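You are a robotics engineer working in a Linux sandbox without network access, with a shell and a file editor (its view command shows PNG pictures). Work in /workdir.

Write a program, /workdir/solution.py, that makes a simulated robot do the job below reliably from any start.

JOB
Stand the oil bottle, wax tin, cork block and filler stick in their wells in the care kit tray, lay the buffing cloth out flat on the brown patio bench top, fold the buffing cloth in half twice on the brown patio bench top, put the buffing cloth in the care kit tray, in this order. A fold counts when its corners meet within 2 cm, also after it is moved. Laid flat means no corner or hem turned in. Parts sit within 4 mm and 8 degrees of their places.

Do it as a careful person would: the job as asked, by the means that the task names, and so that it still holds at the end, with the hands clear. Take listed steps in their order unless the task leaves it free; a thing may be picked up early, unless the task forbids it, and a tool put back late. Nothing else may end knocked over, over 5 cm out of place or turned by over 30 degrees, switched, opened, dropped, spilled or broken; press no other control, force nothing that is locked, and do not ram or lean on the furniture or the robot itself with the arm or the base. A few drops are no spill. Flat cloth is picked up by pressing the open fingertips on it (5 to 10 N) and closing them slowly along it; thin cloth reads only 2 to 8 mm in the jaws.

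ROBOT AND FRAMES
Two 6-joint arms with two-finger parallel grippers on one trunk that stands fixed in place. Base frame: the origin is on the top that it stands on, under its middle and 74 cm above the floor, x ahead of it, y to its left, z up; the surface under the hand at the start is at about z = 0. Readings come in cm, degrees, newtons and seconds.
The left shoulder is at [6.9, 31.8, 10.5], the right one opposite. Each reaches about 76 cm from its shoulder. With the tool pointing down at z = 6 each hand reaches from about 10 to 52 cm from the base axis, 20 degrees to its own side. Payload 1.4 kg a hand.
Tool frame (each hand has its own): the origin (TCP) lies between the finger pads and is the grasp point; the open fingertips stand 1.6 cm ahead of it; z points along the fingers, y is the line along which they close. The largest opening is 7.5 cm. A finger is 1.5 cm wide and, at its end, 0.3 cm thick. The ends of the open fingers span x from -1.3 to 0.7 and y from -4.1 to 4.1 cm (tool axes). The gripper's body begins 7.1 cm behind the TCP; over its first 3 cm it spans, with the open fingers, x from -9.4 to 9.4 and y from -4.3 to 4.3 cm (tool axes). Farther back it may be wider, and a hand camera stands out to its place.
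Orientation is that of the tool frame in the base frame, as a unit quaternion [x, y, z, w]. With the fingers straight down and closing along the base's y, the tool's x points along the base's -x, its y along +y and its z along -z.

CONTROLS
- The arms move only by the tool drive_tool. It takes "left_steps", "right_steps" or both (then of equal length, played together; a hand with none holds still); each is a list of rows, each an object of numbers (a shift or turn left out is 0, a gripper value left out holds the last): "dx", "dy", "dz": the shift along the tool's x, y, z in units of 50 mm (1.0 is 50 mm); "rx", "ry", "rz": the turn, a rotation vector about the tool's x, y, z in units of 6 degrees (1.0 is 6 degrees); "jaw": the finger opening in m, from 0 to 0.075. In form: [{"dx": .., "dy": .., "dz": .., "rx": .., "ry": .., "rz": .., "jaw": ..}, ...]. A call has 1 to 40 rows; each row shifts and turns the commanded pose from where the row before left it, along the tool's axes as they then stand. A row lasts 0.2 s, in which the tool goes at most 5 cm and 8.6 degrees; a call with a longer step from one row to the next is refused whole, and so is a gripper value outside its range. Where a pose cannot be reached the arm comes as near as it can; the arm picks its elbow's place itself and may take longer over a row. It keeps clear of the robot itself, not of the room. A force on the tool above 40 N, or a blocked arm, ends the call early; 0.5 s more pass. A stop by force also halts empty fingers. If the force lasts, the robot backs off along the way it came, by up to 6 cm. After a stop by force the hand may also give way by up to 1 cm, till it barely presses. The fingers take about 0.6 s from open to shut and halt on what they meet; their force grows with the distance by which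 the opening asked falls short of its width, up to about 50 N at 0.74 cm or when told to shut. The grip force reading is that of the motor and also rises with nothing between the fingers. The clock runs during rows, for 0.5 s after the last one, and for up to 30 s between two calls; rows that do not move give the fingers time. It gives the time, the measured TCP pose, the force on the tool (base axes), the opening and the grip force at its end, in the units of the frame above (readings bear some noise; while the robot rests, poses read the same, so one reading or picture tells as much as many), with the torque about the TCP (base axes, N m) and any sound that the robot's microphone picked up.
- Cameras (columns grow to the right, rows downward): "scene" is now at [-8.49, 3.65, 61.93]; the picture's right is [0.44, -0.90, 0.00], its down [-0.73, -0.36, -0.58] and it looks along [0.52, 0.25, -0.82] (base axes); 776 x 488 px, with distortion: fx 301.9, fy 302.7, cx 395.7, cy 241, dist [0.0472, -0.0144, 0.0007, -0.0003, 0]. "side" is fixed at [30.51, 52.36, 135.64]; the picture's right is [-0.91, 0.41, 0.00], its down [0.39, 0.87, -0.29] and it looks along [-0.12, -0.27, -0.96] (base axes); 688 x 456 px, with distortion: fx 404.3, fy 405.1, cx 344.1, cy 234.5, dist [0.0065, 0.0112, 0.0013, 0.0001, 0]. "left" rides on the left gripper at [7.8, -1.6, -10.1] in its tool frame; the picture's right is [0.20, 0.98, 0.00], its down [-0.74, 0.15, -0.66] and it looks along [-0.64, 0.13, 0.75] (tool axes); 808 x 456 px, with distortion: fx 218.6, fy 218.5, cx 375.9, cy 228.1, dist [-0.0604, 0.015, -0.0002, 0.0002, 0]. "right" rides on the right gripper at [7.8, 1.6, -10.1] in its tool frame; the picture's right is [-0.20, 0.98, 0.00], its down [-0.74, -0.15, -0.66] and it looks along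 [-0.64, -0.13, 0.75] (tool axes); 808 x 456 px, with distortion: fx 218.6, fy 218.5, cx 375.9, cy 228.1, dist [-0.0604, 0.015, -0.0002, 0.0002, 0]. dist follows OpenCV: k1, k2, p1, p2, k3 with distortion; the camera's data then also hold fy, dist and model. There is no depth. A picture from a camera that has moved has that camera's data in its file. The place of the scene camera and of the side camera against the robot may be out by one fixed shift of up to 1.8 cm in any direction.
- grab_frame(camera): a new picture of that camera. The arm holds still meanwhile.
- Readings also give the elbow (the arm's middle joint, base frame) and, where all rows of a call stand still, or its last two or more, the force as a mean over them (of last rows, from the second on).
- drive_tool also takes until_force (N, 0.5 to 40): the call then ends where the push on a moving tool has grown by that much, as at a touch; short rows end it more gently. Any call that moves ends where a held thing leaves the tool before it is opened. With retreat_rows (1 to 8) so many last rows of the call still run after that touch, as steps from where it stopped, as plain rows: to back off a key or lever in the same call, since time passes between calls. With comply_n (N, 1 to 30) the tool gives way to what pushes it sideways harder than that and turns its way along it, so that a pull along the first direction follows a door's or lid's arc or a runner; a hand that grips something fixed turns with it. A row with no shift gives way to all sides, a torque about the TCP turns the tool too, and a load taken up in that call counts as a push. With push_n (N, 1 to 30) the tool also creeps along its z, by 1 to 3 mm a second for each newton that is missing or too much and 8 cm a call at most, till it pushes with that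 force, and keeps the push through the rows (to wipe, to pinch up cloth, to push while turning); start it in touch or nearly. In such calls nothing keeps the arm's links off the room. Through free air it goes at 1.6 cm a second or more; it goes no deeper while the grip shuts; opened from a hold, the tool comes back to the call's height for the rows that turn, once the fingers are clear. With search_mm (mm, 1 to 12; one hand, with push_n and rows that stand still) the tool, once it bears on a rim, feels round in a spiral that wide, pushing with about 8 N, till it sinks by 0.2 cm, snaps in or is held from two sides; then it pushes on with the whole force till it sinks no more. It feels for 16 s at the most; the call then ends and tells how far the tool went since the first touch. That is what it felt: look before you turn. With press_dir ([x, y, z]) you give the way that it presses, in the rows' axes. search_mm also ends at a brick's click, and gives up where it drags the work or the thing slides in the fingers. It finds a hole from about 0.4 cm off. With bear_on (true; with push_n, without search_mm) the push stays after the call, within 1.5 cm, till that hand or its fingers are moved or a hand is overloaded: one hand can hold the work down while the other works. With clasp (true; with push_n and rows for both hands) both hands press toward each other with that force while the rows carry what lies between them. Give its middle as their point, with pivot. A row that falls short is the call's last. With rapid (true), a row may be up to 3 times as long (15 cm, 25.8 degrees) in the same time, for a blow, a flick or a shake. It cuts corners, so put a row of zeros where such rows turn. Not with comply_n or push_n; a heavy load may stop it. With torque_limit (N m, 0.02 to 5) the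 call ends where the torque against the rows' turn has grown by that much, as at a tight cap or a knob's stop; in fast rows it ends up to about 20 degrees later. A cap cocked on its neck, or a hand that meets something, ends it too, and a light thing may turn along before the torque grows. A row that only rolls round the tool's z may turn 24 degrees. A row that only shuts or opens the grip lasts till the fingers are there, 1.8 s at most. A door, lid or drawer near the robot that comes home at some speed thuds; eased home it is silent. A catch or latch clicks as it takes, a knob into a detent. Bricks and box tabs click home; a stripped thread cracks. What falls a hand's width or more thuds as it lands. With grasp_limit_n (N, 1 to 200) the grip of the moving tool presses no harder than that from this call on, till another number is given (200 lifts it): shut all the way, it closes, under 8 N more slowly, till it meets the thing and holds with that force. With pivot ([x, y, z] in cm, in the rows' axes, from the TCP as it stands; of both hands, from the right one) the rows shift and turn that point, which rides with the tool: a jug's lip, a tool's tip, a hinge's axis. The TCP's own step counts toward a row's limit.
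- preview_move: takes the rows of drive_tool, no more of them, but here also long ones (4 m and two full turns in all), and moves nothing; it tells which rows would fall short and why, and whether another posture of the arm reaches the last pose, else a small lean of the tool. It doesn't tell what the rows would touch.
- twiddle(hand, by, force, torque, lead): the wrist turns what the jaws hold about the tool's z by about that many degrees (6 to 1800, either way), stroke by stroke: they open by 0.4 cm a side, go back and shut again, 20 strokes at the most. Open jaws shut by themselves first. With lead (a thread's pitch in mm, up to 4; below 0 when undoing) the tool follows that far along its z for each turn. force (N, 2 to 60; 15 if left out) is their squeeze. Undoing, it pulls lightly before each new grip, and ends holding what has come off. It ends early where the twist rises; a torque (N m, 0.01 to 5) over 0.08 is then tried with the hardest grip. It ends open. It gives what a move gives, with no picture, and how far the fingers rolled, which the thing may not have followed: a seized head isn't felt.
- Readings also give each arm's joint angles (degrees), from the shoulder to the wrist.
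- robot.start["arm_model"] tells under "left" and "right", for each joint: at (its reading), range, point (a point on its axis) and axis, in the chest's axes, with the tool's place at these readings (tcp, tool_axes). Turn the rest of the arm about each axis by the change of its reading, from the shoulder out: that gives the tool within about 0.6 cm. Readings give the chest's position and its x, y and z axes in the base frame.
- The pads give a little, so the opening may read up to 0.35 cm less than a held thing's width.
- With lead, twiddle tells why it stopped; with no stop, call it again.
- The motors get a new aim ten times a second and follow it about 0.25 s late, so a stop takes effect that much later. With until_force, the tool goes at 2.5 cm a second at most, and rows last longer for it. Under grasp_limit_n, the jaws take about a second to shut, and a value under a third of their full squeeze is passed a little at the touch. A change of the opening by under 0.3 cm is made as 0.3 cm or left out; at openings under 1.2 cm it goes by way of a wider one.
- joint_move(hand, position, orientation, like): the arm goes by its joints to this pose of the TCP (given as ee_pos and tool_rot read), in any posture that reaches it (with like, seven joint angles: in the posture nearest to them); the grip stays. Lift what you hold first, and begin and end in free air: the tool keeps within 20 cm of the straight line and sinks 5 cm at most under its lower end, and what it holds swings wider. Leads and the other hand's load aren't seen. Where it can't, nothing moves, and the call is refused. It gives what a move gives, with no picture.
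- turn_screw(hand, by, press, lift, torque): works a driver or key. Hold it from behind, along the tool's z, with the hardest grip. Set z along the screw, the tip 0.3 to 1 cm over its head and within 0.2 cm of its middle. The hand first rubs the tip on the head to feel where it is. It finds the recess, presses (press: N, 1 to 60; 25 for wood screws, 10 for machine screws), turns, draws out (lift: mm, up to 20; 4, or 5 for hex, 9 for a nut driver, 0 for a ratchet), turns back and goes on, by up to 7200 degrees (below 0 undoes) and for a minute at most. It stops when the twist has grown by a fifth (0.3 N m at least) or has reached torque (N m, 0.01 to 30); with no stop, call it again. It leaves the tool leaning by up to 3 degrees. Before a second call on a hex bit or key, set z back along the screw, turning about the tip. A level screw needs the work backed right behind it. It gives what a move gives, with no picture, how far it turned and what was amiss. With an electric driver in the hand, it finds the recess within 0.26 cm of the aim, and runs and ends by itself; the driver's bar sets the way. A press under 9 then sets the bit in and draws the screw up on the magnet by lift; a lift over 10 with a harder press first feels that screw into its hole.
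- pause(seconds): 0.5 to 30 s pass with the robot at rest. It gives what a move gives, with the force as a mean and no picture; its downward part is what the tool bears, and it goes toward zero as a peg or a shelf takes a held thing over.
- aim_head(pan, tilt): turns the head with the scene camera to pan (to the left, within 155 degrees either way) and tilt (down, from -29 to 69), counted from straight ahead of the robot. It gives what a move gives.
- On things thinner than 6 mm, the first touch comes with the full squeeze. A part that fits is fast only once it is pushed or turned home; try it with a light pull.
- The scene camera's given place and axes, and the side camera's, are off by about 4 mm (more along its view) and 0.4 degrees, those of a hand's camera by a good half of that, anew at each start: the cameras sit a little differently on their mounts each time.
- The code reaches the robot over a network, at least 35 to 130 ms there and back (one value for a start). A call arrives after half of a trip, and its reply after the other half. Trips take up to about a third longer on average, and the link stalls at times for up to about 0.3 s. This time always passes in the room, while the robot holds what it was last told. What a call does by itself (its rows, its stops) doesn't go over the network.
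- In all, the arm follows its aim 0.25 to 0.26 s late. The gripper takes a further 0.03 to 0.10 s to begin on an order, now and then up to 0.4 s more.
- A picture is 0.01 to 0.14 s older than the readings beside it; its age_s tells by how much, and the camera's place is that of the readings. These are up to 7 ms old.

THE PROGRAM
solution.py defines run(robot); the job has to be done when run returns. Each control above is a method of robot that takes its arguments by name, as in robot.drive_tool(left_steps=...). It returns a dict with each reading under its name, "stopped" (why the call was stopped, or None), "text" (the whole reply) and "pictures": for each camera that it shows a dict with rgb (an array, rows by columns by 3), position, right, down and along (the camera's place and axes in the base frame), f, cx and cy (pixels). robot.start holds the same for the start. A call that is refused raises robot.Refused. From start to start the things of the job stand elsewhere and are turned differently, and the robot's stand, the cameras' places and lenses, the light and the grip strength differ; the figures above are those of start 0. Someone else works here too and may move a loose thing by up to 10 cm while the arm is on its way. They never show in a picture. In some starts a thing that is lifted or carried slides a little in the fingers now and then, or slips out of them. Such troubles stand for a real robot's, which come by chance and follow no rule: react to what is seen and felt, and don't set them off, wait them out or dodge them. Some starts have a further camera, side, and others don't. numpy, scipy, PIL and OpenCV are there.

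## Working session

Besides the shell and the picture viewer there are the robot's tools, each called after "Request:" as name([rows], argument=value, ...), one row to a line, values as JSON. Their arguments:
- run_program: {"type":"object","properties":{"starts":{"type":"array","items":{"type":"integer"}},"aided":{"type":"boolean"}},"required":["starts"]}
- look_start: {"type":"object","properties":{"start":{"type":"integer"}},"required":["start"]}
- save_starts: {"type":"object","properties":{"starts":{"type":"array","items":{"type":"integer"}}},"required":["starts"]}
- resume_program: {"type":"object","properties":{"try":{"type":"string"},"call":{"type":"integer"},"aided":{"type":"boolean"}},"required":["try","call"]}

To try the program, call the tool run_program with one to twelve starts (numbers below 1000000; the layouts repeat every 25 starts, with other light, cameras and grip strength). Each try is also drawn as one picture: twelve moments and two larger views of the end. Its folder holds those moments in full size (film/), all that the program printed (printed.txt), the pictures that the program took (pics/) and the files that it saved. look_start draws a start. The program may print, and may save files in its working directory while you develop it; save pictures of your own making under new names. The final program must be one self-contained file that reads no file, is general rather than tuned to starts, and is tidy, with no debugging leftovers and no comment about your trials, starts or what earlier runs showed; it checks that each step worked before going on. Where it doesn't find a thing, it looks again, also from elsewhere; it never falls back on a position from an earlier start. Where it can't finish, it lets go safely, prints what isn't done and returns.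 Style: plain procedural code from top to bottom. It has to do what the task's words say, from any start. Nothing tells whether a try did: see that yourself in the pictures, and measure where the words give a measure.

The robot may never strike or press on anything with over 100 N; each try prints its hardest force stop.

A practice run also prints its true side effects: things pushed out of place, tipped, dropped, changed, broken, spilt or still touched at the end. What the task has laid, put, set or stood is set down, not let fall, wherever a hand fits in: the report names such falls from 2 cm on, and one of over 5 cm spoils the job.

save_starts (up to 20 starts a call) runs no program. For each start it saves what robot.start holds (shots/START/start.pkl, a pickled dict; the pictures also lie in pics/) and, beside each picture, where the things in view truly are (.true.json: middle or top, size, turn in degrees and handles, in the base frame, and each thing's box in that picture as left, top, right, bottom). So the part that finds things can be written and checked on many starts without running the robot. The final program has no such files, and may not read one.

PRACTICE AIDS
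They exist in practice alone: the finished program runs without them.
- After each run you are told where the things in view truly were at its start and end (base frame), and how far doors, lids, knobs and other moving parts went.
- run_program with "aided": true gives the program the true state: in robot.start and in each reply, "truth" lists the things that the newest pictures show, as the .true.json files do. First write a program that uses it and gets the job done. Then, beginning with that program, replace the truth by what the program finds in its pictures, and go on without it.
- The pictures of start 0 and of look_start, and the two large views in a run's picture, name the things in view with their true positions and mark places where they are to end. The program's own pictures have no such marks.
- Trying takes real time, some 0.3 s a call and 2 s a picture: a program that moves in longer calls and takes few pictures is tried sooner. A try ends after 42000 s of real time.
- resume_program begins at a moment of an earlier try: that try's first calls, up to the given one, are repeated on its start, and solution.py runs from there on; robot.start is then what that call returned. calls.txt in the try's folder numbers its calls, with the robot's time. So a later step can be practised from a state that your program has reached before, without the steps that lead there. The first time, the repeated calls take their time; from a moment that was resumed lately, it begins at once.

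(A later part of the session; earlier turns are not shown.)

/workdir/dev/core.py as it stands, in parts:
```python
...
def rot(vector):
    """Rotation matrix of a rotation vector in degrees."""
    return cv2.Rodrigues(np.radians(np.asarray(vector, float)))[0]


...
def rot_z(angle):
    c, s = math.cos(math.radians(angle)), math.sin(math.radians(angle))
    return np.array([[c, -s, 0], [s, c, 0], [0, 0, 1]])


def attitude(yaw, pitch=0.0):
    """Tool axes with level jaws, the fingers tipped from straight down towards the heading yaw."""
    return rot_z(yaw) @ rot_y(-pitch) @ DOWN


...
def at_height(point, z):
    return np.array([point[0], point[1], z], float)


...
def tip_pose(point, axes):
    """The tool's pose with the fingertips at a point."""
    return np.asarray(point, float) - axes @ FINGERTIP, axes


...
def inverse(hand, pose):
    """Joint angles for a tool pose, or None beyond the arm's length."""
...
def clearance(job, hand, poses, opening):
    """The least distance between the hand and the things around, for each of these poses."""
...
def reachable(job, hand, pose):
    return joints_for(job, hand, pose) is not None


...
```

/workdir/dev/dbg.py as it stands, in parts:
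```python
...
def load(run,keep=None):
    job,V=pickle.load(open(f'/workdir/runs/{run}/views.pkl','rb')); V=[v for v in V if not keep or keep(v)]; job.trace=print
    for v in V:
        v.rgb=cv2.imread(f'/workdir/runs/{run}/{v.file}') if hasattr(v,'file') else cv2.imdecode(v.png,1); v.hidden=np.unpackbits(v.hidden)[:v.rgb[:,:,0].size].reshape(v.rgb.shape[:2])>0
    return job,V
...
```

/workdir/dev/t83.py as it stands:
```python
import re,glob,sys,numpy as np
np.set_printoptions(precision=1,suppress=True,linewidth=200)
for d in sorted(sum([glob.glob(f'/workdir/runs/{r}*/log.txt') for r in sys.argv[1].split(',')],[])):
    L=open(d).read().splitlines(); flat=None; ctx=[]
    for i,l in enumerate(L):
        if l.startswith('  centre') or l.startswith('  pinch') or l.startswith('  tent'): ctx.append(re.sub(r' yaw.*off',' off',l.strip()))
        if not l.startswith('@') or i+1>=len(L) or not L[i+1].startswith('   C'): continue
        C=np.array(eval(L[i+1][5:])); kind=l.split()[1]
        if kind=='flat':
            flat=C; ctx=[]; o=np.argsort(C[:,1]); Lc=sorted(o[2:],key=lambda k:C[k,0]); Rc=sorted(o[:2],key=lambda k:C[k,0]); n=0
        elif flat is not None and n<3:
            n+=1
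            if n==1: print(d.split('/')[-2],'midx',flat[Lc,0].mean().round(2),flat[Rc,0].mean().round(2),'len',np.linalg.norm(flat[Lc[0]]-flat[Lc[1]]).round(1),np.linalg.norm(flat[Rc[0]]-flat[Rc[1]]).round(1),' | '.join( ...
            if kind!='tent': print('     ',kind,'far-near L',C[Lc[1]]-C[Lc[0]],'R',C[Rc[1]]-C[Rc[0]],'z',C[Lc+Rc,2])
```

```bash
cd /workdir; cat dev/dbg.py; cat dev/x_all.py; cat dev/build.py; cat dev/x_e2.py; cat dev/v.sh dev/sum.sh; cat dev/t94.py; ls runs | tail -15
```

```text
"""dev helpers: truth, logging"""
import os,sys,pickle,time,core
from core import *
np.set_printoptions(precision=2,suppress=True,linewidth=200)
def start_no(): return int(os.getcwd().split('start')[-1])
LOGF=None
def log(*a):
    global LOGF
    if LOGF is None: LOGF=open('log.txt','w')
    print(*a,file=LOGF,flush=True)
class Spy:
    """wraps robot: remembers truth, keeps pictures"""
    def __init__(s,robot): s.r=robot; s.start=robot.start; s.Refused=robot.Refused; s.truth={t['name']:t for t in robot.start.get('truth') or []}; s.n=0; s.pics=[]; s.calls=0; s.t0=time.time(); s.cmd={h:read_pose(robot.start,h) for h in HANDS}; s.moves=[]
    def __getattr__(s,name):
        f=getattr(s.r,name)
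        def g(**kw):
            r=f(**kw); s.calls+=1
            if name=='drive_tool':
                for h in HANDS:
                    if h+'_steps' not in kw: continue
                    Q=[]
                    for w in kw[h+'_steps']:
                        s.cmd[h]=compose(s.cmd[h],(5*np.array([w.get(k,0) for k in('dx','dy','dz')]),rot(6*np.array([w.get(k,0) for k in('rx','ry','rz')])))); Q.append(inverse(h,s.cmd[h]))
                    if r['stopped']: s.cmd[h]=read_pose(r,h)
                    s.moves.append((h,Q,inverse(h,read_pose(r,h)),r['stopped'],s.calls))
            if name=='grab_frame':
                s.n+=1; s.truth.update({t['name']:t for t in r.get('truth') or []}); s.seen=[t['name'] for t in r.get('truth') or []]
            elif r.get('stopped'): log('STOPPED',name,r['stopped'][:170])
            elif name=='drive_tool' and 'out of reach' in r['text']: log('SHORT',[l for l in r['text'].splitlines() if 'out of reach' in l],[np.round(r[h+'_ee_pos']).tolist() for h in HANDS],[np.round(r[h+'_joint angles']).tolist() for h in HANDS])
            return r
        return g
_look=core.look
def look(job,camera,tag=''):
    v=_look(job,camera); v.cam=camera; v.tag=tag; v.truth=dict(job.robot.truth); v.reading={k:x for k,x in job.reading.items() if k not in('pictures','text','truth','arm_model')}; v.arms={h:job.q[h].copy() for h in HANDS}
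    w=SimpleNamespace(**vars(v)); os.makedirs('v',exist_ok=True); w.file=f'v/{len(job.robot.pics):03d}.png'; cv2.imwrite(w.file,v.rgb,[cv2.IMWRITE_PNG_COMPRESSION,1]); w.rgb=None; w.hidden=np.packbits(v.hidden); w.call=job.robot.calls
    job.robot.pics.append(w); return v
core.look=look
def dump(job):
    job.trace=job.hook=None
    pickle.dump((SimpleNamespace(**{k:v for k,v in vars(job).items() if k!='robot'}),job.robot.pics),open('views.pkl','wb'))
def load(run,keep=None):
    job,V=pickle.load(open(f'/workdir/runs/{run}/views.pkl','rb')); V=[v for v in V if not keep or keep(v)]; job.trace=print
    for v in V:
        v.rgb=cv2.imread(f'/workdir/runs/{run}/{v.file}') if hasattr(v,'file') else cv2.imdecode(v.png,1); v.hidden=np.unpackbits(v.hidden)[:v.rgb[:,:,0].size].reshape(v.rgb.shape[:2])>0
    return job,V
def keep(job,name): pickle.dump(SimpleNamespace(**{k:v for k,v in vars(job).items() if k not in('robot','reading','trace','hook')}),open(f'job_{name}.pkl','wb')); log('KEEP',name,'calls',job.robot.calls,'t',job.reading['time'])
def restore(robot,run,name):
    job=pickle.load(open(f'/workdir/runs/{run}/job_{name}.pkl','rb')); job.robot=robot; job.trace=log; job.failed_spots=[]; job.hook=lambda name:cloth(job,'h '+name); note(job,robot.start); job.load=getattr(job,'load',dict.fromkeys(HANDS,np.zeros((0,3)))); return job
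def miss(job,hand,pose):
    p,R=tool(job,hand); return p-pose[0],rotvec(R@pose[1].T)
def cloth(job,tag,cam='scene'):
    look(job,cam,tag); return truth_log(job,tag)
def truth_log(job,tag):
    t=job.robot.truth['buffing cloth']; C=np.array(t['own_corners'])
    log('CLOTH',tag,'' if 'buffing cloth' in job.robot.seen else 'STALE',C.tolist(),t['lies_open'],'t',job.reading['time'],'calls',job.robot.calls)
    return C
def tag(job,name): job.robot.pics[-1].tag=name
def spread(C): return round(max(norm(a[:2]-b[:2]) for a in C for b in C),1)
def wrap_fn(name,after=None,before=None):
    f=getattr(core,name)
    def g(*a,**k):
        if before: before(*a,**k)
        r=f(*a,**k)
        if after: after(r,*a,**k)
        return r
    setattr(core,name,g); globals()[name]=g
def _take(job,shape,spots,**k):
    [v for v in job.robot.pics if v.cam=='scene'][-1].spots=spots
wrap_fn('take',before=_take)
def _pinched(r,job,spots,*a,**k):
    for h,p in spots.items(): log('  pinch',h,tip_of(p)[:2].round(1),'yaw',round(heading(p[1][:,1])-90),'tilt',round(math.degrees(math.acos(-p[1][2,2]))),'off',(tip_of(tool(job,h))-tip_of(p)).round(1),'w',width(job,h))
wrap_fn('pinch',_pinched)
def _pressed(r,job,spots,force,*a,**k):
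    log('  press',force,*[((tip_of(tool(job,h))-tip_of(p)).round(1),job.reading[h+'_force']) for h,p in spots.items()])
wrap_fn('press',_pressed)
def true_parts(job,seated=True):
    for part in PARTS:
        job.places[part.name]=compose(job.tray,(at_height(part.seat,.6),np.eye(3)))

def parts_from_truth(job):
    for part in PARTS:
        for n,t in job.robot.truth.items():
            if n.endswith(part.name): job.places[part.name]=(at_height(t['centre'],t['foot_top_z'][0]),rot_z(t['yaw']+90))
def state(job,name):
    shape=see_cloth(job); t=job.robot.truth['buffing cloth']['lies_open']; tag(job,f'{name} {t} {shape.cover:.2f}'); C=truth_log(job,name)
    if shape.cover>.7 or name[0]!='s':
        q=four_sides(shape); log('  quad',q.corners.round(1).tolist(),'sides',q.sides.round(1),'gaps',q.gaps.round(1)); shape.quad=q
    if name[0]!='s':
        D=np.linalg.norm(C[:,None]-C,axis=-1); log('  pairs',np.sort(D[np.triu_indices(4,1)]).round(1))
    return shape,t
def guarded(f):
    def run(robot):
        import traceback
        box=[]
        try: f(Spy(robot),box)
        except Exception as e: log('FAILED',traceback.format_exc()[-900:])
        finally:
            if box: dump(box[0])
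    return run
def end_job(robot,run):
    job=pickle.load(open(f'/workdir/runs/{run}/views.pkl','rb'))[0]; job.robot=robot; job.trace=log; note(job,robot.start); return job
def corners(job): return np.array(job.robot.truth['buffing cloth']['own_corners'])
def closeup(job,hand,point,tag,yaw=None,z=7):
    yaw=bearing(hand,point) if yaw is None else yaw
    p=at_height(np.array(point[:2])-3*direction(yaw),z)
    travel(job,{hand:nearest_pose(job,hand,p,attitude(yaw,10),job.q[hand])},{hand:7.5}); note(job,job.robot.pause(seconds=.5)); look(job,hand,tag); return truth_log(job,tag)
def dist(job,tag,cam='scene'):
    C=cloth(job,tag,cam); log('  d01 d12 d23 d30 d02 d13',[float(round(norm(C[i]-C[j]),1)) for i,j in ((0,1),(1,2),(2,3),(3,0),(0,2),(1,3))]); return C
def take_at(job,pts,yaws=None):
    spots={h:pinch_pose(job,h,np.array(p[:2]),(yaws or {}).get(h,0)) for h,p in pts.items()}
    travel(job,{h:above(p,4) for h,p in spots.items()},dict.fromkeys(spots,4)); pinch(job,spots); return spots
def rapid(job,hands,offsets):
    rows={}
    for h in hands:
        base=job.command[h]; poses=[base]+[(base[0]+np.array(o[:3],float),rot(np.array(o[3:6] if len(o)>3 else (0,0,0),float))@base[1]) for o in offsets]
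        rows[h]=[row_between(a,b) for a,b in zip(poses,poses[1:])]; job.command[h]=poses[-1]
    drive(job,rows,rapid=True)
def jshake(job,hands,dqs):
    rows={}
    for h in hands:
        q=inverse(h,job.command[h]); poses=[job.command[h]]+[forward(h,q+np.array(d,float)) for d in dqs]
        rows[h]=[row_between(a,b) for a,b in zip(poses,poses[1:])]; job.command[h]=poses[-1]
    t=job.reading['time']; drive(job,rows,rapid=True); log('  shake took',round(job.reading['time']-t,1),len(dqs),[l for l in job.reading['text'].split('\n') if 'reach' in l or 'stop' in l])
def variant():
    import fcntl
    with open('/workdir/dev/queue.txt','r+') as f:
        fcntl.flock(f,fcntl.LOCK_EX); L=f.read().splitlines(); f.seek(0); f.truncate(); f.write('\n'.join(L[1:]))
    log('VARIANT',L[0]); return SimpleNamespace(**eval('dict(%s)'%L[0]))
def flat108(robot,box):
    job=restore(robot,'042_start108','parts'); box.append(job)
    travel(job,{h:above(rest_pose(job,h),1) for h in HANDS})
    return job,state(job,'s5')[0]
def pairs(job,tag,cam='scene',P=((0,1),(3,2))):
    look(job,cam,tag); C=corners(job); log('PAIRS',tag,*[(C[j]-C[i]).round(1) for i,j in P],'z',C[:,2],'tips',*[tip_of(tool(job,h)).round(1) for h in HANDS],'w',[width(job,h) for h in HANDS],'' if 'buffing cloth' in job.robot.seen else 'STALE'); return C
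def move_tips(job,routes,axes,step=2.5): carry(job,routes,axes,step)
def half108(robot,box,run='052_start108'):
    job=end_job(robot,run); box.append(job); job.hook=lambda n:None
    job.command={h:read_pose(robot.start,h) for h in HANDS}
    for k in range(2): travel(job,{h:above(rest_pose(job,h),1-k) for h in HANDS})
    return job,state(job,'f1')[0]
LIMIT=[1100]
def hooks(job):
    job.trace=log; count=itertools.count()
    def hook(name,shape=None):
        if shape is None: look(job,'scene')
        t=job.robot.truth['buffing cloth']; C=np.array(t['own_corners']); D=np.sort(np.linalg.norm(C[:,None]-C,axis=-1)[np.triu_indices(4,1)]).round(1); k=next(count)
        s=f"@{k} {name} call {job.robot.calls} t {job.reading['time']:.0f} open {t['lies_open']}"+('' if 'buffing cloth' in job.robot.seen else ' STALE')
        if shape is not None:
            s+=f' cover {shape.cover:.2f}'
            if name!='flat' or shape.cover>.75: q=four_sides(shape); s+=f' sides {q.sides.round(1)} gaps {q.gaps.round(1)}'
            pickle.dump(SimpleNamespace(**{k:v for k,v in vars(job).items() if k not in('robot','reading','trace','hook')}),open(f'job_{job.robot.calls}.pkl','wb'))
        if name!='flat': s+=f' pairs {D} w {[width(job,h) for h in HANDS]}'
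        if name=='flat' and job.reading['time']>LIMIT[0]: log(s); raise KeyError('time')
        log(s); log('   C',C.tolist()); [v for v in job.robot.pics if v.cam=='scene'][-1].tag=f"{name}{k} {t['lies_open']}"
    job.hook=hook
def resume(robot,box,run,call):
    job=pickle.load(open(f'/workdir/runs/{run}/job_{call}.pkl','rb')); job.robot=robot; job.aim=getattr(job,'aim',dict.fromkeys(HANDS,np.zeros(3))); job.edge=getattr(job,'edge',job.tray[0][0]+29.5); note(job,robot.start); box.append(job); hooks(job); return job
import sys; sys.path.insert(0,'/workdir/dev')
from dbg import *
@guarded
def run(robot,box):
    B=core.begin
    def begin(r): job=B(r); box.append(job); hooks(job); return job
    core.begin=begin; core.print=log
    S=core.stand_in_well
    def stand(job,part): S(job,part); log('DONE',part.name,job.reading['time'],robot.calls)
    core.stand_in_well=stand
    core.run(robot); log('END',box[0].reading['time'],robot.calls)
import glob,sys
src='\n\n'.join(open(f).read().rstrip('\n')+'\n' for f in sorted(glob.glob('/workdir/dev/src/*.py')))
open('/workdir/dev/core.py','w').write(src)
if 'final' in sys.argv: open('/workdir/solution.py','w').write(src)
import sys; sys.path.insert(0,'/workdir/dev')
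from dbg import *
def pin(job,spots,F,g,pics=True):
    hs=list(spots); see=lambda t:[look(job,h,t) for h in hs if pics]; W=lambda t:log('  ',t,[(width(job,h),(tip_of(tool(job,h))-tip_of(spots[h])).round(1)) for h in hs])
    come_to(job,{h:above(p,1.6) for h,p in spots.items()})
    press(job,spots,dict.fromkeys(hs,F))
    def close(F,op):
        if g('fast',0):
            try: return set_jaws(job,{h:[op] for h in hs},grasp_limit_n=200)
            except Trouble: return shut_along(job,spots,dict.fromkeys(hs,F),op,False)
        shut_along(job,spots,dict.fromkeys(hs,F),op)
    close(F,g('stop',1.3)); see('mid'); W('mid')
    if g('re',0):
        follow(job,{h:[must_reach(job,h,above(p,z)) for z in (.1,.4,1.,1.2)] for h,p in spots.items()})
        set_jaws(job,{h:[g('re',0)] for h in hs}); see('up'); W('up')
        press(job,spots,dict.fromkeys(hs,g('F2',8.)),(.7,.3,.1)); close(g('F2',8.),1.3)
    if g('end',None) is not None:
        for _ in range(4):
            try:
                press(job,spots,dict.fromkeys(hs,g('F3',4.)),(),(.6,1)); set_jaws(job,{h:[g('end',0)]*3 for h in hs},grasp_limit_n=g('lim',200)); break
            except Trouble: pass
        log('   grip',[job.reading[h+'_gripper_force'] for h in hs])
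    elif g('z2',0):
        z=g('z2',0)
        try: follow(job,{h:[must_reach(job,h,above(p,k)) for k in (.1,z,z,z,z)] for h,p in spots.items()},{h:[width(job,h)]*2+[0]*3 for h in hs})
        except Trouble: set_jaws(job,{h:[0]*2 for h in hs})
    else: shut_along(job,spots,dict.fromkeys(hs,4.),0,False)
    see('shut'); W('pin')
@guarded
def run(robot,box):
    v=variant(); g=lambda k,d:getattr(v,k,d); job=resume(robot,box,v.run,v.call)
    shape=see_cloth(job); fold,hems,angle=facing_side(shape,180 if g('turn',0) else 125)
    if g('turn',0):
        slide(job,(fold+hems)/2,np.array([37.0,-21.0]),1.05*wrap(115-angle),{hand:3*direction(angle)+12*direction(angle+side) for hand,side in zip(HANDS,(-90,90))},0,5.0)
        shape=see_cloth(job); fold,hems,angle=facing_side(shape,125)
    job.hook('fold',shape); C=corners(job); line=wrap(angle-180); X=direction(line+90)
    o=np.argsort(C[:,:2]@X); o=[*sorted(o[2:],key=lambda k:C[k,2]),*sorted(o[:2],key=lambda k:C[k,2])] if not g('o',0) else v.o
    core.check_grips=lambda job:None
    def rep(tag,pic=True):
        if pic: look(job,'scene',tag)
        C=corners(job)[o]; t=tip_of(tool(job,'right')); l=heading(t-tip_of(tool(job,'left'))) if tag in('shut','tent','hang') else line if tag!='end' else -90
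        R=rot_z(l+90); D=np.linalg.norm(C[:,None]-C,axis=-1)
        if tag in('start','left','shut','tent'): log(tag.ljust(6),'top-bot far',((C[1]-C[0])@R).round(1),'near',((C[3]-C[2])@R).round(1),'d',np.linalg.norm(C-t,axis=1).round(1),'w',[width(job,h) for h in HANDS])
        else: log(tag.ljust(6),'vs near-top: near-bot, far-bot, far-top',*[((C[k]-C[3])@R).round(1) for k in (2,0,1)],'d',np.linalg.norm(C-t,axis=1).round(1),'MAX',D.max().round(1),'w',[width(job,h) for h in HANDS])
    log('order',o); rep('start',False)
    hems=hems+X*((C.mean(0)[:2]-hems)@X)
    spots={"left":tip_pose(at_height(fold+g('inL',1.1)*direction(line)+g('bL',0)*X,0),attitude(line,30)),
           "right":tip_pose(at_height(hems-g('inR',2.4)*direction(line)+g('bR',0)*X,0),rot(at_height(g('lean',0)*direction(line),0))@attitude(line,-12))}
    travel(job,{h:above(p,4) for h,p in spots.items()},{'left':g('opL',g('op',7.4)),'right':g('op',7.4)}); note(job,job.robot.pause(seconds=.5))
    for h in HANDS: aim_by_cloth(job,h,shape)
    pin(job,spots,g('F',20.),g)
    rep('shut')
    core.check_halves=lambda job,spots,line:(carry(job,{h:[at_height(tip_of(p),7)] for h,p in spots.items()},step=2),rep('tent'),look(job,'left','tent'),look(job,'right','tent'))
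    H=job.hook; job.hook=lambda n:rep(n)
    drape(job,spots,line,-13.,g('dl',40))
    shape=see_cloth(job); H('fold',shape); rep('end',False)
#!/bin/bash
for r in "$@"; do grep -v "  press\|^aim\|^   C\|^order\|^@0\|^start\|^  File\|^    \|^Traceback" /workdir/runs/${r}_*/log.txt | sed 's/vs near-top: near-bot, far-bot, far-top//; s/array//g; s/; the commanded.*//; s/STOPPED drive_tool stopped/STOP/; s/: the held thing left the tool//' | cut -c1-170; done
#!/bin/bash
for f in /workdir/runs/$1*/log.txt; do echo "== $(dirname $f | sed 's/.*\///') parts $(grep DONE $f | tail -1 | cut -d' ' -f4-) : $(grep '^@.* flat' $f | sed 's/.*open \([0-9.]*\).*/\1/' | tr '\n' ' ')"; grep -e '^@' $f | grep -B1 -e ' hang ' | head -1 | cut -c1-150;  grep -e '^@' -e TROUBLE -e FAILED -e Error -e Stopped -e balance $f | grep -v '^@.* flat' | uniq -c | sed 's/^ *1 //' | cut -c1-190; done
import sys,glob,re
from dbg import *
for run in sys.argv[1:]:
  for f in sorted(glob.glob(f'/workdir/runs/{run}*/log.txt')):
    L=open(f).read().splitlines(); H=[(l,np.array(eval(L[i+1][5:])),i) for i,l in enumerate(L) if l.startswith('@') and L[i+1].startswith('   C')]
    for k,(l,C,i) in enumerate(H):
        if ' shut ' not in l: continue
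        C0=H[k-1][1]; X=direction(25); o=np.argsort(C0[:,:2]@X); o=[*sorted(o[2:],key=lambda k:C0[k,2]),*sorted(o[:2],key=lambda k:C0[k,2])]
        a=heading(C0[o[:2]].mean(0)-C0[o[2:]].mean(0)); print(f.split('/')[3],'order',o,'angle',round(a))
        for l2,C,i2 in H[k-1:k+4]:
            n=l2.split()[1]; C=C[o]
            if n=='flat': break
            if n in('shut','tent') or i2<i: R=rot_z(a); print('   ',n.ljust(5),'top-bot far',((C[1]-C[0])@R).round(1),'near',((C[3]-C[2])@R).round(1),l2[l2.index(' w '):],L[i2-1] if n=='tent' else '')
            else: print('   ',n.ljust(5),'vs near-top: near-bot, far-bot, far-top',*[(C[j]-C[3]).round(1) for j in (2,0,1)],'z',C[3,2],re.findall(r'sides.*?\].*?\]',l2))
142_start130
143_start130
144_start130
145_start149
145_start150
145_start151
145_start152
145_start153
145_start154
145_start155
145_start156
145_start157
145_start158
145_start159
145_start160
```

```bash
cd /workdir; python3 dev/t94.py 145
```

```text
145_start150 order [np.int64(2), np.int64(3), np.int64(1), np.int64(0)] angle 23
    fold  top-bot far [-1.4  0.3  0.2] near [-0.7  0.1  0.1]  w [0.0, 0.0] 
    shut  top-bot far [-2.3 -0.3  0.1] near [-0.4  0.1  0.1]  w [0.97, 1.19] 
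    tent  top-bot far [-2.4 -0.3  0.1] near [-0.1 -0.1  0.2]  w [0.38, 0.41]   tent [[14.2, 14.1], [13.8, 12.7]]
    hang  vs near-top: near-bot, far-bot, far-top [ 0.5  0.2 -0.1] [ 2.7  2.9 -3. ] [2.5 1.1 1.1] z 5.9 []
    fold  vs near-top: near-bot, far-bot, far-top [0.2 0.2 0.2] [3.7 2.  0. ] [-0.3 -0.2  0.3] z 0.1 ['sides [18.  18.3 20.3 16.7] gaps [0.1 0.6 0.6 1.6]']
145_start152 order [np.int64(0), np.int64(3), np.int64(1), np.int64(2)] angle 23
    fold  top-bot far [-1.3 -0.4  0.1] near [-0.5  0.1  0.3]  w [0.0, 0.0] 
    shut  top-bot far [-1.3 -0.2  0.1] near [-0.5  0.1  0.3]  w [0.51, 0.94] 
    tent  top-bot far [-2.4 -0.4  0. ] near [-0.4  0.1  0.3]  w [0.43, 0.47]   tent [[13.3, 13.6], [12.3, 12.7]]
    hang  vs near-top: near-bot, far-bot, far-top [ 0.4  0.8 -0.3] [ 3.4  2.6 -1.6] [3.2 1.3 1.3] z 5.4 []
    fold  vs near-top: near-bot, far-bot, far-top [1.3 0.5 0. ] [2.8 2.4 0.2] [0.4 1.2 0.3] z 0.1 ['sides [16.3 17.4 18.9 19.1] gaps [0.5 0.4 0.8 1.8]']
145_start152 order [np.int64(1), np.int64(0), np.int64(2), np.int64(3)] angle 21
    fold  top-bot far [ 1.1 -0.1  0. ] near [ 0.4 -0.6  0. ]  w [0.0, 0.0] 
    shut  top-bot far [ 0.1 -0.5  0.3] near [ 0.8 -0.6  0. ]  w [0.43, 0.47] 
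    tent  top-bot far [-0.3 -0.8  0.1] near [ 1.  -0.5  0. ]  w [0.43, 0.47]   tent [[10.8, 14.5], [11.5, 13.5]]
145_start154 order [np.int64(3), np.int64(2), np.int64(0), np.int64(1)] angle 27
    fold  top-bot far [ 0.7 -1.1  0.8] near [-0.4  0.2  0.1]  w [0.0, 0.0] 
    shut  top-bot far [ 0.7 -1.1  0.8] near [-0.3  0.1  0.1]  w [0.37, 1.33] 
    tent  top-bot far [ 0.5 -1.4  0.7] near [0.  0.  0.2]  w [0.37, 0.47]   tent [[13.8, 14.5], [12.2, 12.4]]
    hang  vs near-top: near-bot, far-bot, far-top [ 0.1  0.  -0.2] [4.1 2.1 1.5] [ 3.7 -0.4  2.1] z 5.6 []
    fold  vs near-top: near-bot, far-bot, far-top [0.3 0.  0.2] [-0.4  1.8  1.4] [-1.  -0.4  0.9] z 0.1 ['sides [18.1 17.5 18.2 18.1] gaps [0.7 1.8 0.9 0.6]']
145_start155 order [np.int64(1), np.int64(0), np.int64(2), np.int64(3)] angle 27
    fold  top-bot far [ 0.8 -0.   0. ] near [ 1.4 -1.3  0.8]  w [0.0, 0.0] 
    shut  top-bot far [0.6 0.  0.1] near [ 1.3 -0.9  0.8]  w [0.45, 0.72] 
    tent  top-bot far [ 0.5 -0.   0.1] near [ 1.7 -0.9  0.7]  w [0.43, 0.7]   tent [[13.7, 12.2], [12.4, 12.8]]
    hang  vs near-top: near-bot, far-bot, far-top [ 1.   1.2 -2.2] [ 1.8  2.7 -2.2] [ 3.   1.5 -1.2] z 7.2 []
    fold  vs near-top: near-bot, far-bot, far-top [10.5 -5.   0. ] [10.8 -3.7  0.2] [10.3 -4.4  0.2] z 0.1 ['sides [18.5 18.2 16.1 18.2] gaps [0.7 1.1 0.7 0.1]']
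145_start157 order [np.int64(3), np.int64(0), np.int64(2), np.int64(1)] angle 25
    fold  top-bot far [0.  0.1 0.2] near [0.6 0.1 0.4]  w [0.0, 0.0] 
    shut  top-bot far [-0.  -0.1  0.2] near [0.6 0.1 0.3]  w [0.42, 0.42] 
    tent  top-bot far [-0.1  0.   0.4] near [0.7 0.  0.3]  w [0.42, 0.39]   tent [[13.2, 13.6], [11.4, 12.8]]
    hang  vs near-top: near-bot, far-bot, far-top [ 0.8  0.4 -1.7] [ 2.2  0.7 -0.2] [ 2.  -0.3  1.1] z 6.0 []
    fold  vs near-top: near-bot, far-bot, far-top [ 2.4 -0.5  0.3] [ 1.3 -0.5  0.4] [ 0.6 -1.1  0.5] z 0.1 ['sides [18.1 18.  18.2 17.3] gaps [0.6 0.7 0.7 0.3]']
145_start158 order [np.int64(2), np.int64(3), np.int64(1), np.int64(0)] angle 30
    fold  top-bot far [-0.5  0.3  0.4] near [0.3 0.2 0.4]  w [0.0, 0.0] 
    shut  top-bot far [-0.5  0.4  0.4] near [ 2.  -0.9  0.3]  w [0.37, 0.44] 
    tent  top-bot far [-0.5  0.5  0.4] near [ 2.  -0.6  0.4]  w [0.33, 0.44]   tent [[12.2, 8.1], [11.5, 12.4]]
```

```bash
cd /workdir/dev; python3 t83.py 145 2>&1 | head -50; cat > t100.py <<'E'
from dbg import *
job=pickle.load(open('/workdir/runs/125_start130/job_7.pkl','rb')); job.trace=print
print(job.edge,job.tray[0])
def rep(n,pose):
    q=inverse('right',pose); print(n,None if q is None else q.round(),reachable(job,'right',pose),clearance(job,'right',[pose],4).round(1))
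for line,pt in((-65,(40,-27.5)),(-90,(37,-28.5))):
    for p in(-12,-30,-40,-45): rep(f'loop {line} {p}',tip_pose(at_height(pt,0),attitude(line,p)))
    for hd in(line+180,line+150,line+135):
      for p in(55,70,85):
        for r in(90,-90): rep(f'face {line} hd {hd} p{p} r{r}',tip_pose(at_height(pt,4),attitude(hd,p)@rot_z(r)))
for hd in(90,60,45,30):
  for p in(70,85):
    for x,z in((62.5,20),(62.5,11),(29,4.5)):
      for r in(90,-90): rep(f'drape face hd {hd} p{p} r{r} {x,z}',tip_pose((x,-28,z),attitude(hd,p)@rot_z(r)))
for lean in(0,20,40,60):
  for x,z in((62.5,20),(62.5,11),(29,4.5)): rep(f'drape loop lean {lean} {x,z}',tip_pose((x,-28,z),rot((0,-lean,0))@attitude(-90,-42)))
E
python3 t100.py | grep -v "None\|False" 
```

```text
145_start150 midx 35.95 38.0 len 35.5 34.2 centre left 18.6 18.6 0.1 | centre right 16.1 18.4 0.1 | pinch left [36.3  0. ] off [-0.4  0.1  0.2] w 0.27 | pinch right [ 37.8 -31.1] off [-0.1  0.  -0.3] w 0.27 | tent [[14.8, 15.1], [13.4, 13.5]]
      hang far-near L [ 1.2 -1.2  1.2] R [ 3.  -0.8  0.9] z [3.6 4.8 4.  4.9]
      fold far-near L [-0.2 -1.4  0.2] R [ 0.  -0.7  0.1] z [0.1 0.3 0.1 0.2]
145_start152 midx 37.25 36.05 len 35.2 35.5 centre left 17.5 17.3 -0.0 | centre right 16.6 18.1 0.2 | pinch left [38.2 -1.1] off [-0.2 -0.1  0.1] w 0.23 | pinch right [ 36.7 -32.8] off [-0.5  0.  -0.2] w 0.23 | tent [[13.7, 13.3], [13.2, 12.8]]
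      hang far-near L [ 0.1 -1.2  0.8] R [-0.2 -0.5  0.4] z [3.9 4.7 4.1 4.5]
      fold far-near L [ 0.3 -1.2  0.1] R [ 0.  -0.5  0.2] z [0.1 0.2 0.3 0.5]
145_start152 midx 37.4 36.85 len 34.8 35.1 centre left 17.4 17.6 -0.2 | centre right 16.5 18.2 0.2 | pinch left [38.2  0.4] off [-0.1  0.1  0.1] w 0.27 | pinch right [ 37.5 -31.3] off [-0.5  0.1 -0.2] w 0.23 | tent [[13.5, 13.5], [13.5, 12.6]]
      hang far-near L [1.6 1.5 0.5] R [0.3 0.4 0.6] z [3.7 4.2 4.1 4.7]
      fold far-near L [0.2 1.2 0.1] R [0.7 0.5 0. ] z [1.  1.1 0.1 0.1]
145_start154 midx 36.55 38.05 len 33.4 35.5 centre left 17.2 18.7 -0.1 | centre right 16.5 18.6 -0.2 | pinch left [36.5 -0.9] off [-0.4  0.1  0.1] w 0.22 | pinch right [ 37.8 -31.7] off [-0.2  0.2 -0.4] w 0.22 | tent [[14.1, 14.1], [13.6, 13.0]]
      hang far-near L [ 0.1  2.4 -0.1] R [0.9 0.  0.8] z [4.9 4.8 3.9 4.7]
      fold far-near L [1.  0.8 0.9] R [-0.2 -0.4  0.1] z [0.7 1.6 0.1 0.2]
145_start155 midx 39.25 36.05 len 35.0 35.4 centre left 17.7 17.9 0.1 | centre right 16.9 18.5 0.2 | pinch left [39.6 -0.1] off [-0.3  0.1 -0. ] w 0.26 | pinch right [ 36.8 -31.8] off [-0.5 -0.  -0.4] w 0.29 | tent [[14.3, 14.1], [13.7, 12.0]]
      hang far-near L [2.3 1.2 0.5] R [ 3.   1.3 -0.8] z [4.4 4.9 5.8 5. ]
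      fold far-near L [0.  0.7 0. ] R [1.4 1.3 0.8] z [0.1 0.1 0.1 0.9]
145_start157 midx 36.6 36.05 len 34.4 34.9 centre left 16.7 18.5 -0.0 | centre right 16.2 17.7 -0.0 | pinch left [37.3 -1.4] off [-0.2  0.1  0.2] w 0.21 | pinch right [ 36.9 -32.9] off [-0.4  0.  -0.2] w 0.27 | tent [[14.6, 14.6], [13.2, 12.6]]
      hang far-near L [0.8 0.3 0.9] R [1.5 0.5 0.6] z [4.  4.9 4.3 4.9]
      fold far-near L [-0.1  0.   0.3] R [-0.1  0.5  0.3] z [0.1 0.4 0.1 0.4]
145_start158 midx 33.65 36.65 len 35.2 35.1 centre left 18.4 17.9 -0.0 | centre right 17.0 18.2 0.2 | pinch left [34.4 -9.3] off [-0.5  0.2  0.2] w 0.22 | pinch right [ 36.4 -40.7] off [-0.7  0.1 -0.3] w 0.22 | tent [[14.6, 13.2], [13.7, 13.1]]
      hang far-near L [ 0.8 -0.3  1.5] R [0.4 0.3 0.6] z [4.7 6.2 4.1 4.7]
      fold far-near L [-0.4 -0.5  0.4] R [-0.2  0.4  0.4] z [0.1 0.5 0.1 0.5]
62.48857213208198 [32.99 16.91  0.  ]
loop -65 -12 [ -7.  30.   5. -29.  10. -57.] True [3.7]
loop -65 -30 [-13.  42.  -6. -16.  23. -48.] True [2.]
loop -65 -40 [-16.  50. -13.  -8.  29. -42.] True [0.6]
loop -65 -45 [-16.  54. -17.  -4.  32. -39.] True [-0.6]
face -65 hd 85 p55 r90 [-19.  39.  -2. -17.  53.  23.] True [3.9]
face -65 hd 70 p55 r90 [-22.  27.  16. -41.  55.   3.] True [3.9]
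face -65 hd 70 p70 r90 [-25.  35.  15. -36.  69.  15.] True [2.5]
loop -90 -12 [-12.  17.  24. -38.  12. -78.] True [3.7]
loop -90 -30 [-20.  25.  21. -35.  28. -67.] True [2.]
loop -90 -40 [-24.  32.  18. -31.  36. -60.] True [0.6]
loop -90 -45 [-25.  35.  16. -29.  40. -56.] True [-0.6]
face -90 hd 90 p55 r90 [-21.  38.  -0. -11.  50.  33.] True [3.9]
face -90 hd 60 p55 r90 [-27.  16.  32. -53.  55.  -6.] True [3.9]
face -90 hd 60 p70 r90 [-31.  23.  34. -55.  70.   2.] True [2.5]
face -90 hd 60 p85 r90 [-33.  37.  27. -37.  84.  27.] True [-0.]
face -90 hd 45 p55 r90 [-27.   4.  48. -75.  51. -29.] True [3.9]
face -90 hd 45 p70 r90 [-32.  10.  56. -98.  66. -34.] True [2.5]
drape face hd 90 p70 r-90 (29, 4.5) [ -39.   28.   37.   -4.   47. -113.] True [3.]
drape face hd 60 p70 r90 (62.5, 11) [-16.  59. -44. -48.  66. -36.] True [9.5]
drape face hd 60 p70 r90 (29, 4.5) [-39.  16.  44. -36.  68.  26.] True [2.1]
drape face hd 60 p85 r90 (62.5, 20) [-17.  49. -27. -90.  76. -69.] True [16.]
drape face hd 60 p85 r-90 (62.5, 20) [ -15.   29.    8. -108.   74.  108.] True [16.]
drape face hd 60 p85 r90 (62.5, 11) [ -17.   56.  -18. -106.   76.  -69.] True [7.]
drape face hd 60 p85 r-90 (62.5, 11) [ -15.   39.   15. -125.   74.  108.] True [7.]
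drape face hd 60 p85 r90 (29, 4.5) [-42.  39.  36.  -8.  77.  68.] True [0.5]
drape face hd 45 p70 r90 (62.5, 20) [-16.  38. -23. -69.  55. -59.] True [18.5]
drape face hd 45 p70 r-90 (62.5, 20) [-10.  20.   6. -84.  50. 116.] True [18.5]
drape face hd 45 p70 r90 (62.5, 11) [-16.  42.  -9. -87.  55. -59.] True [9.5]
drape face hd 45 p70 r-90 (62.5, 11) [ -10.   27.   18. -102.   50.  116.] True [9.5]
drape face hd 45 p85 r90 (62.5, 20) [ -17.   37.   -3. -113.   61.  -81.] True [16.]
drape face hd 45 p85 r-90 (62.5, 20) [ -11.   22.   21. -124.   55.   97.] True [16.]
drape face hd 45 p85 r90 (62.5, 11) [ -17.   46.    3. -129.   61.  -81.] True [7.]
drape face hd 45 p85 r-90 (62.5, 11) [ -11.   34.   27. -142.   55.   97.] True [7.]
drape face hd 45 p85 r90 (29, 4.5) [-46.  17.  59. -61.  85.  16.] True [-0.5]
drape face hd 30 p70 r90 (62.5, 20) [-13.  26.  -2. -88.  40. -72.] True [18.5]
drape face hd 30 p70 r-90 (62.5, 20) [ -4.  14.  15. -96.  32. 103.] True [18.5]
drape face hd 30 p70 r90 (62.5, 11) [ -13.   33.    9. -106.   40.  -72.] True [9.5]
drape face hd 30 p70 r-90 (62.5, 11) [  -4.   23.   27. -116.   32.  103.] True [9.5]
drape face hd 30 p85 r90 (62.5, 20) [ -14.   28.   12. -123.   44.  -85.] True [16.]
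drape face hd 30 p85 r-90 (62.5, 20) [  -5.   17.   28. -130.   35.   93.] True [16.]
drape face hd 30 p85 r90 (62.5, 11) [ -14.   39.   18. -140.   44.  -85.] True [7.]
drape face hd 30 p85 r-90 (62.5, 11) [  -5.   31.   34. -149.   35.   93.] True [7.]
drape loop lean 0 (29, 4.5) [-30.  15.  33. -23.  35. -52.] True [4.6]
drape loop lean 20 (29, 4.5) [-35.   7.  43. -37.  44. -42.] True [3.]
drape loop lean 40 (62.5, 11) [-15.  53. -37. -42.  50. -72.] True [8.]
drape loop lean 40 (29, 4.5) [-40.   3.  53. -50.  55. -31.] True [1.5]
drape loop lean 60 (62.5, 20) [-16.  39. -22. -66.  55. -76.] True [15.9]
drape loop lean 60 (62.5, 11) [-16.  43.  -9. -84.  55. -76.] True [6.9]
```

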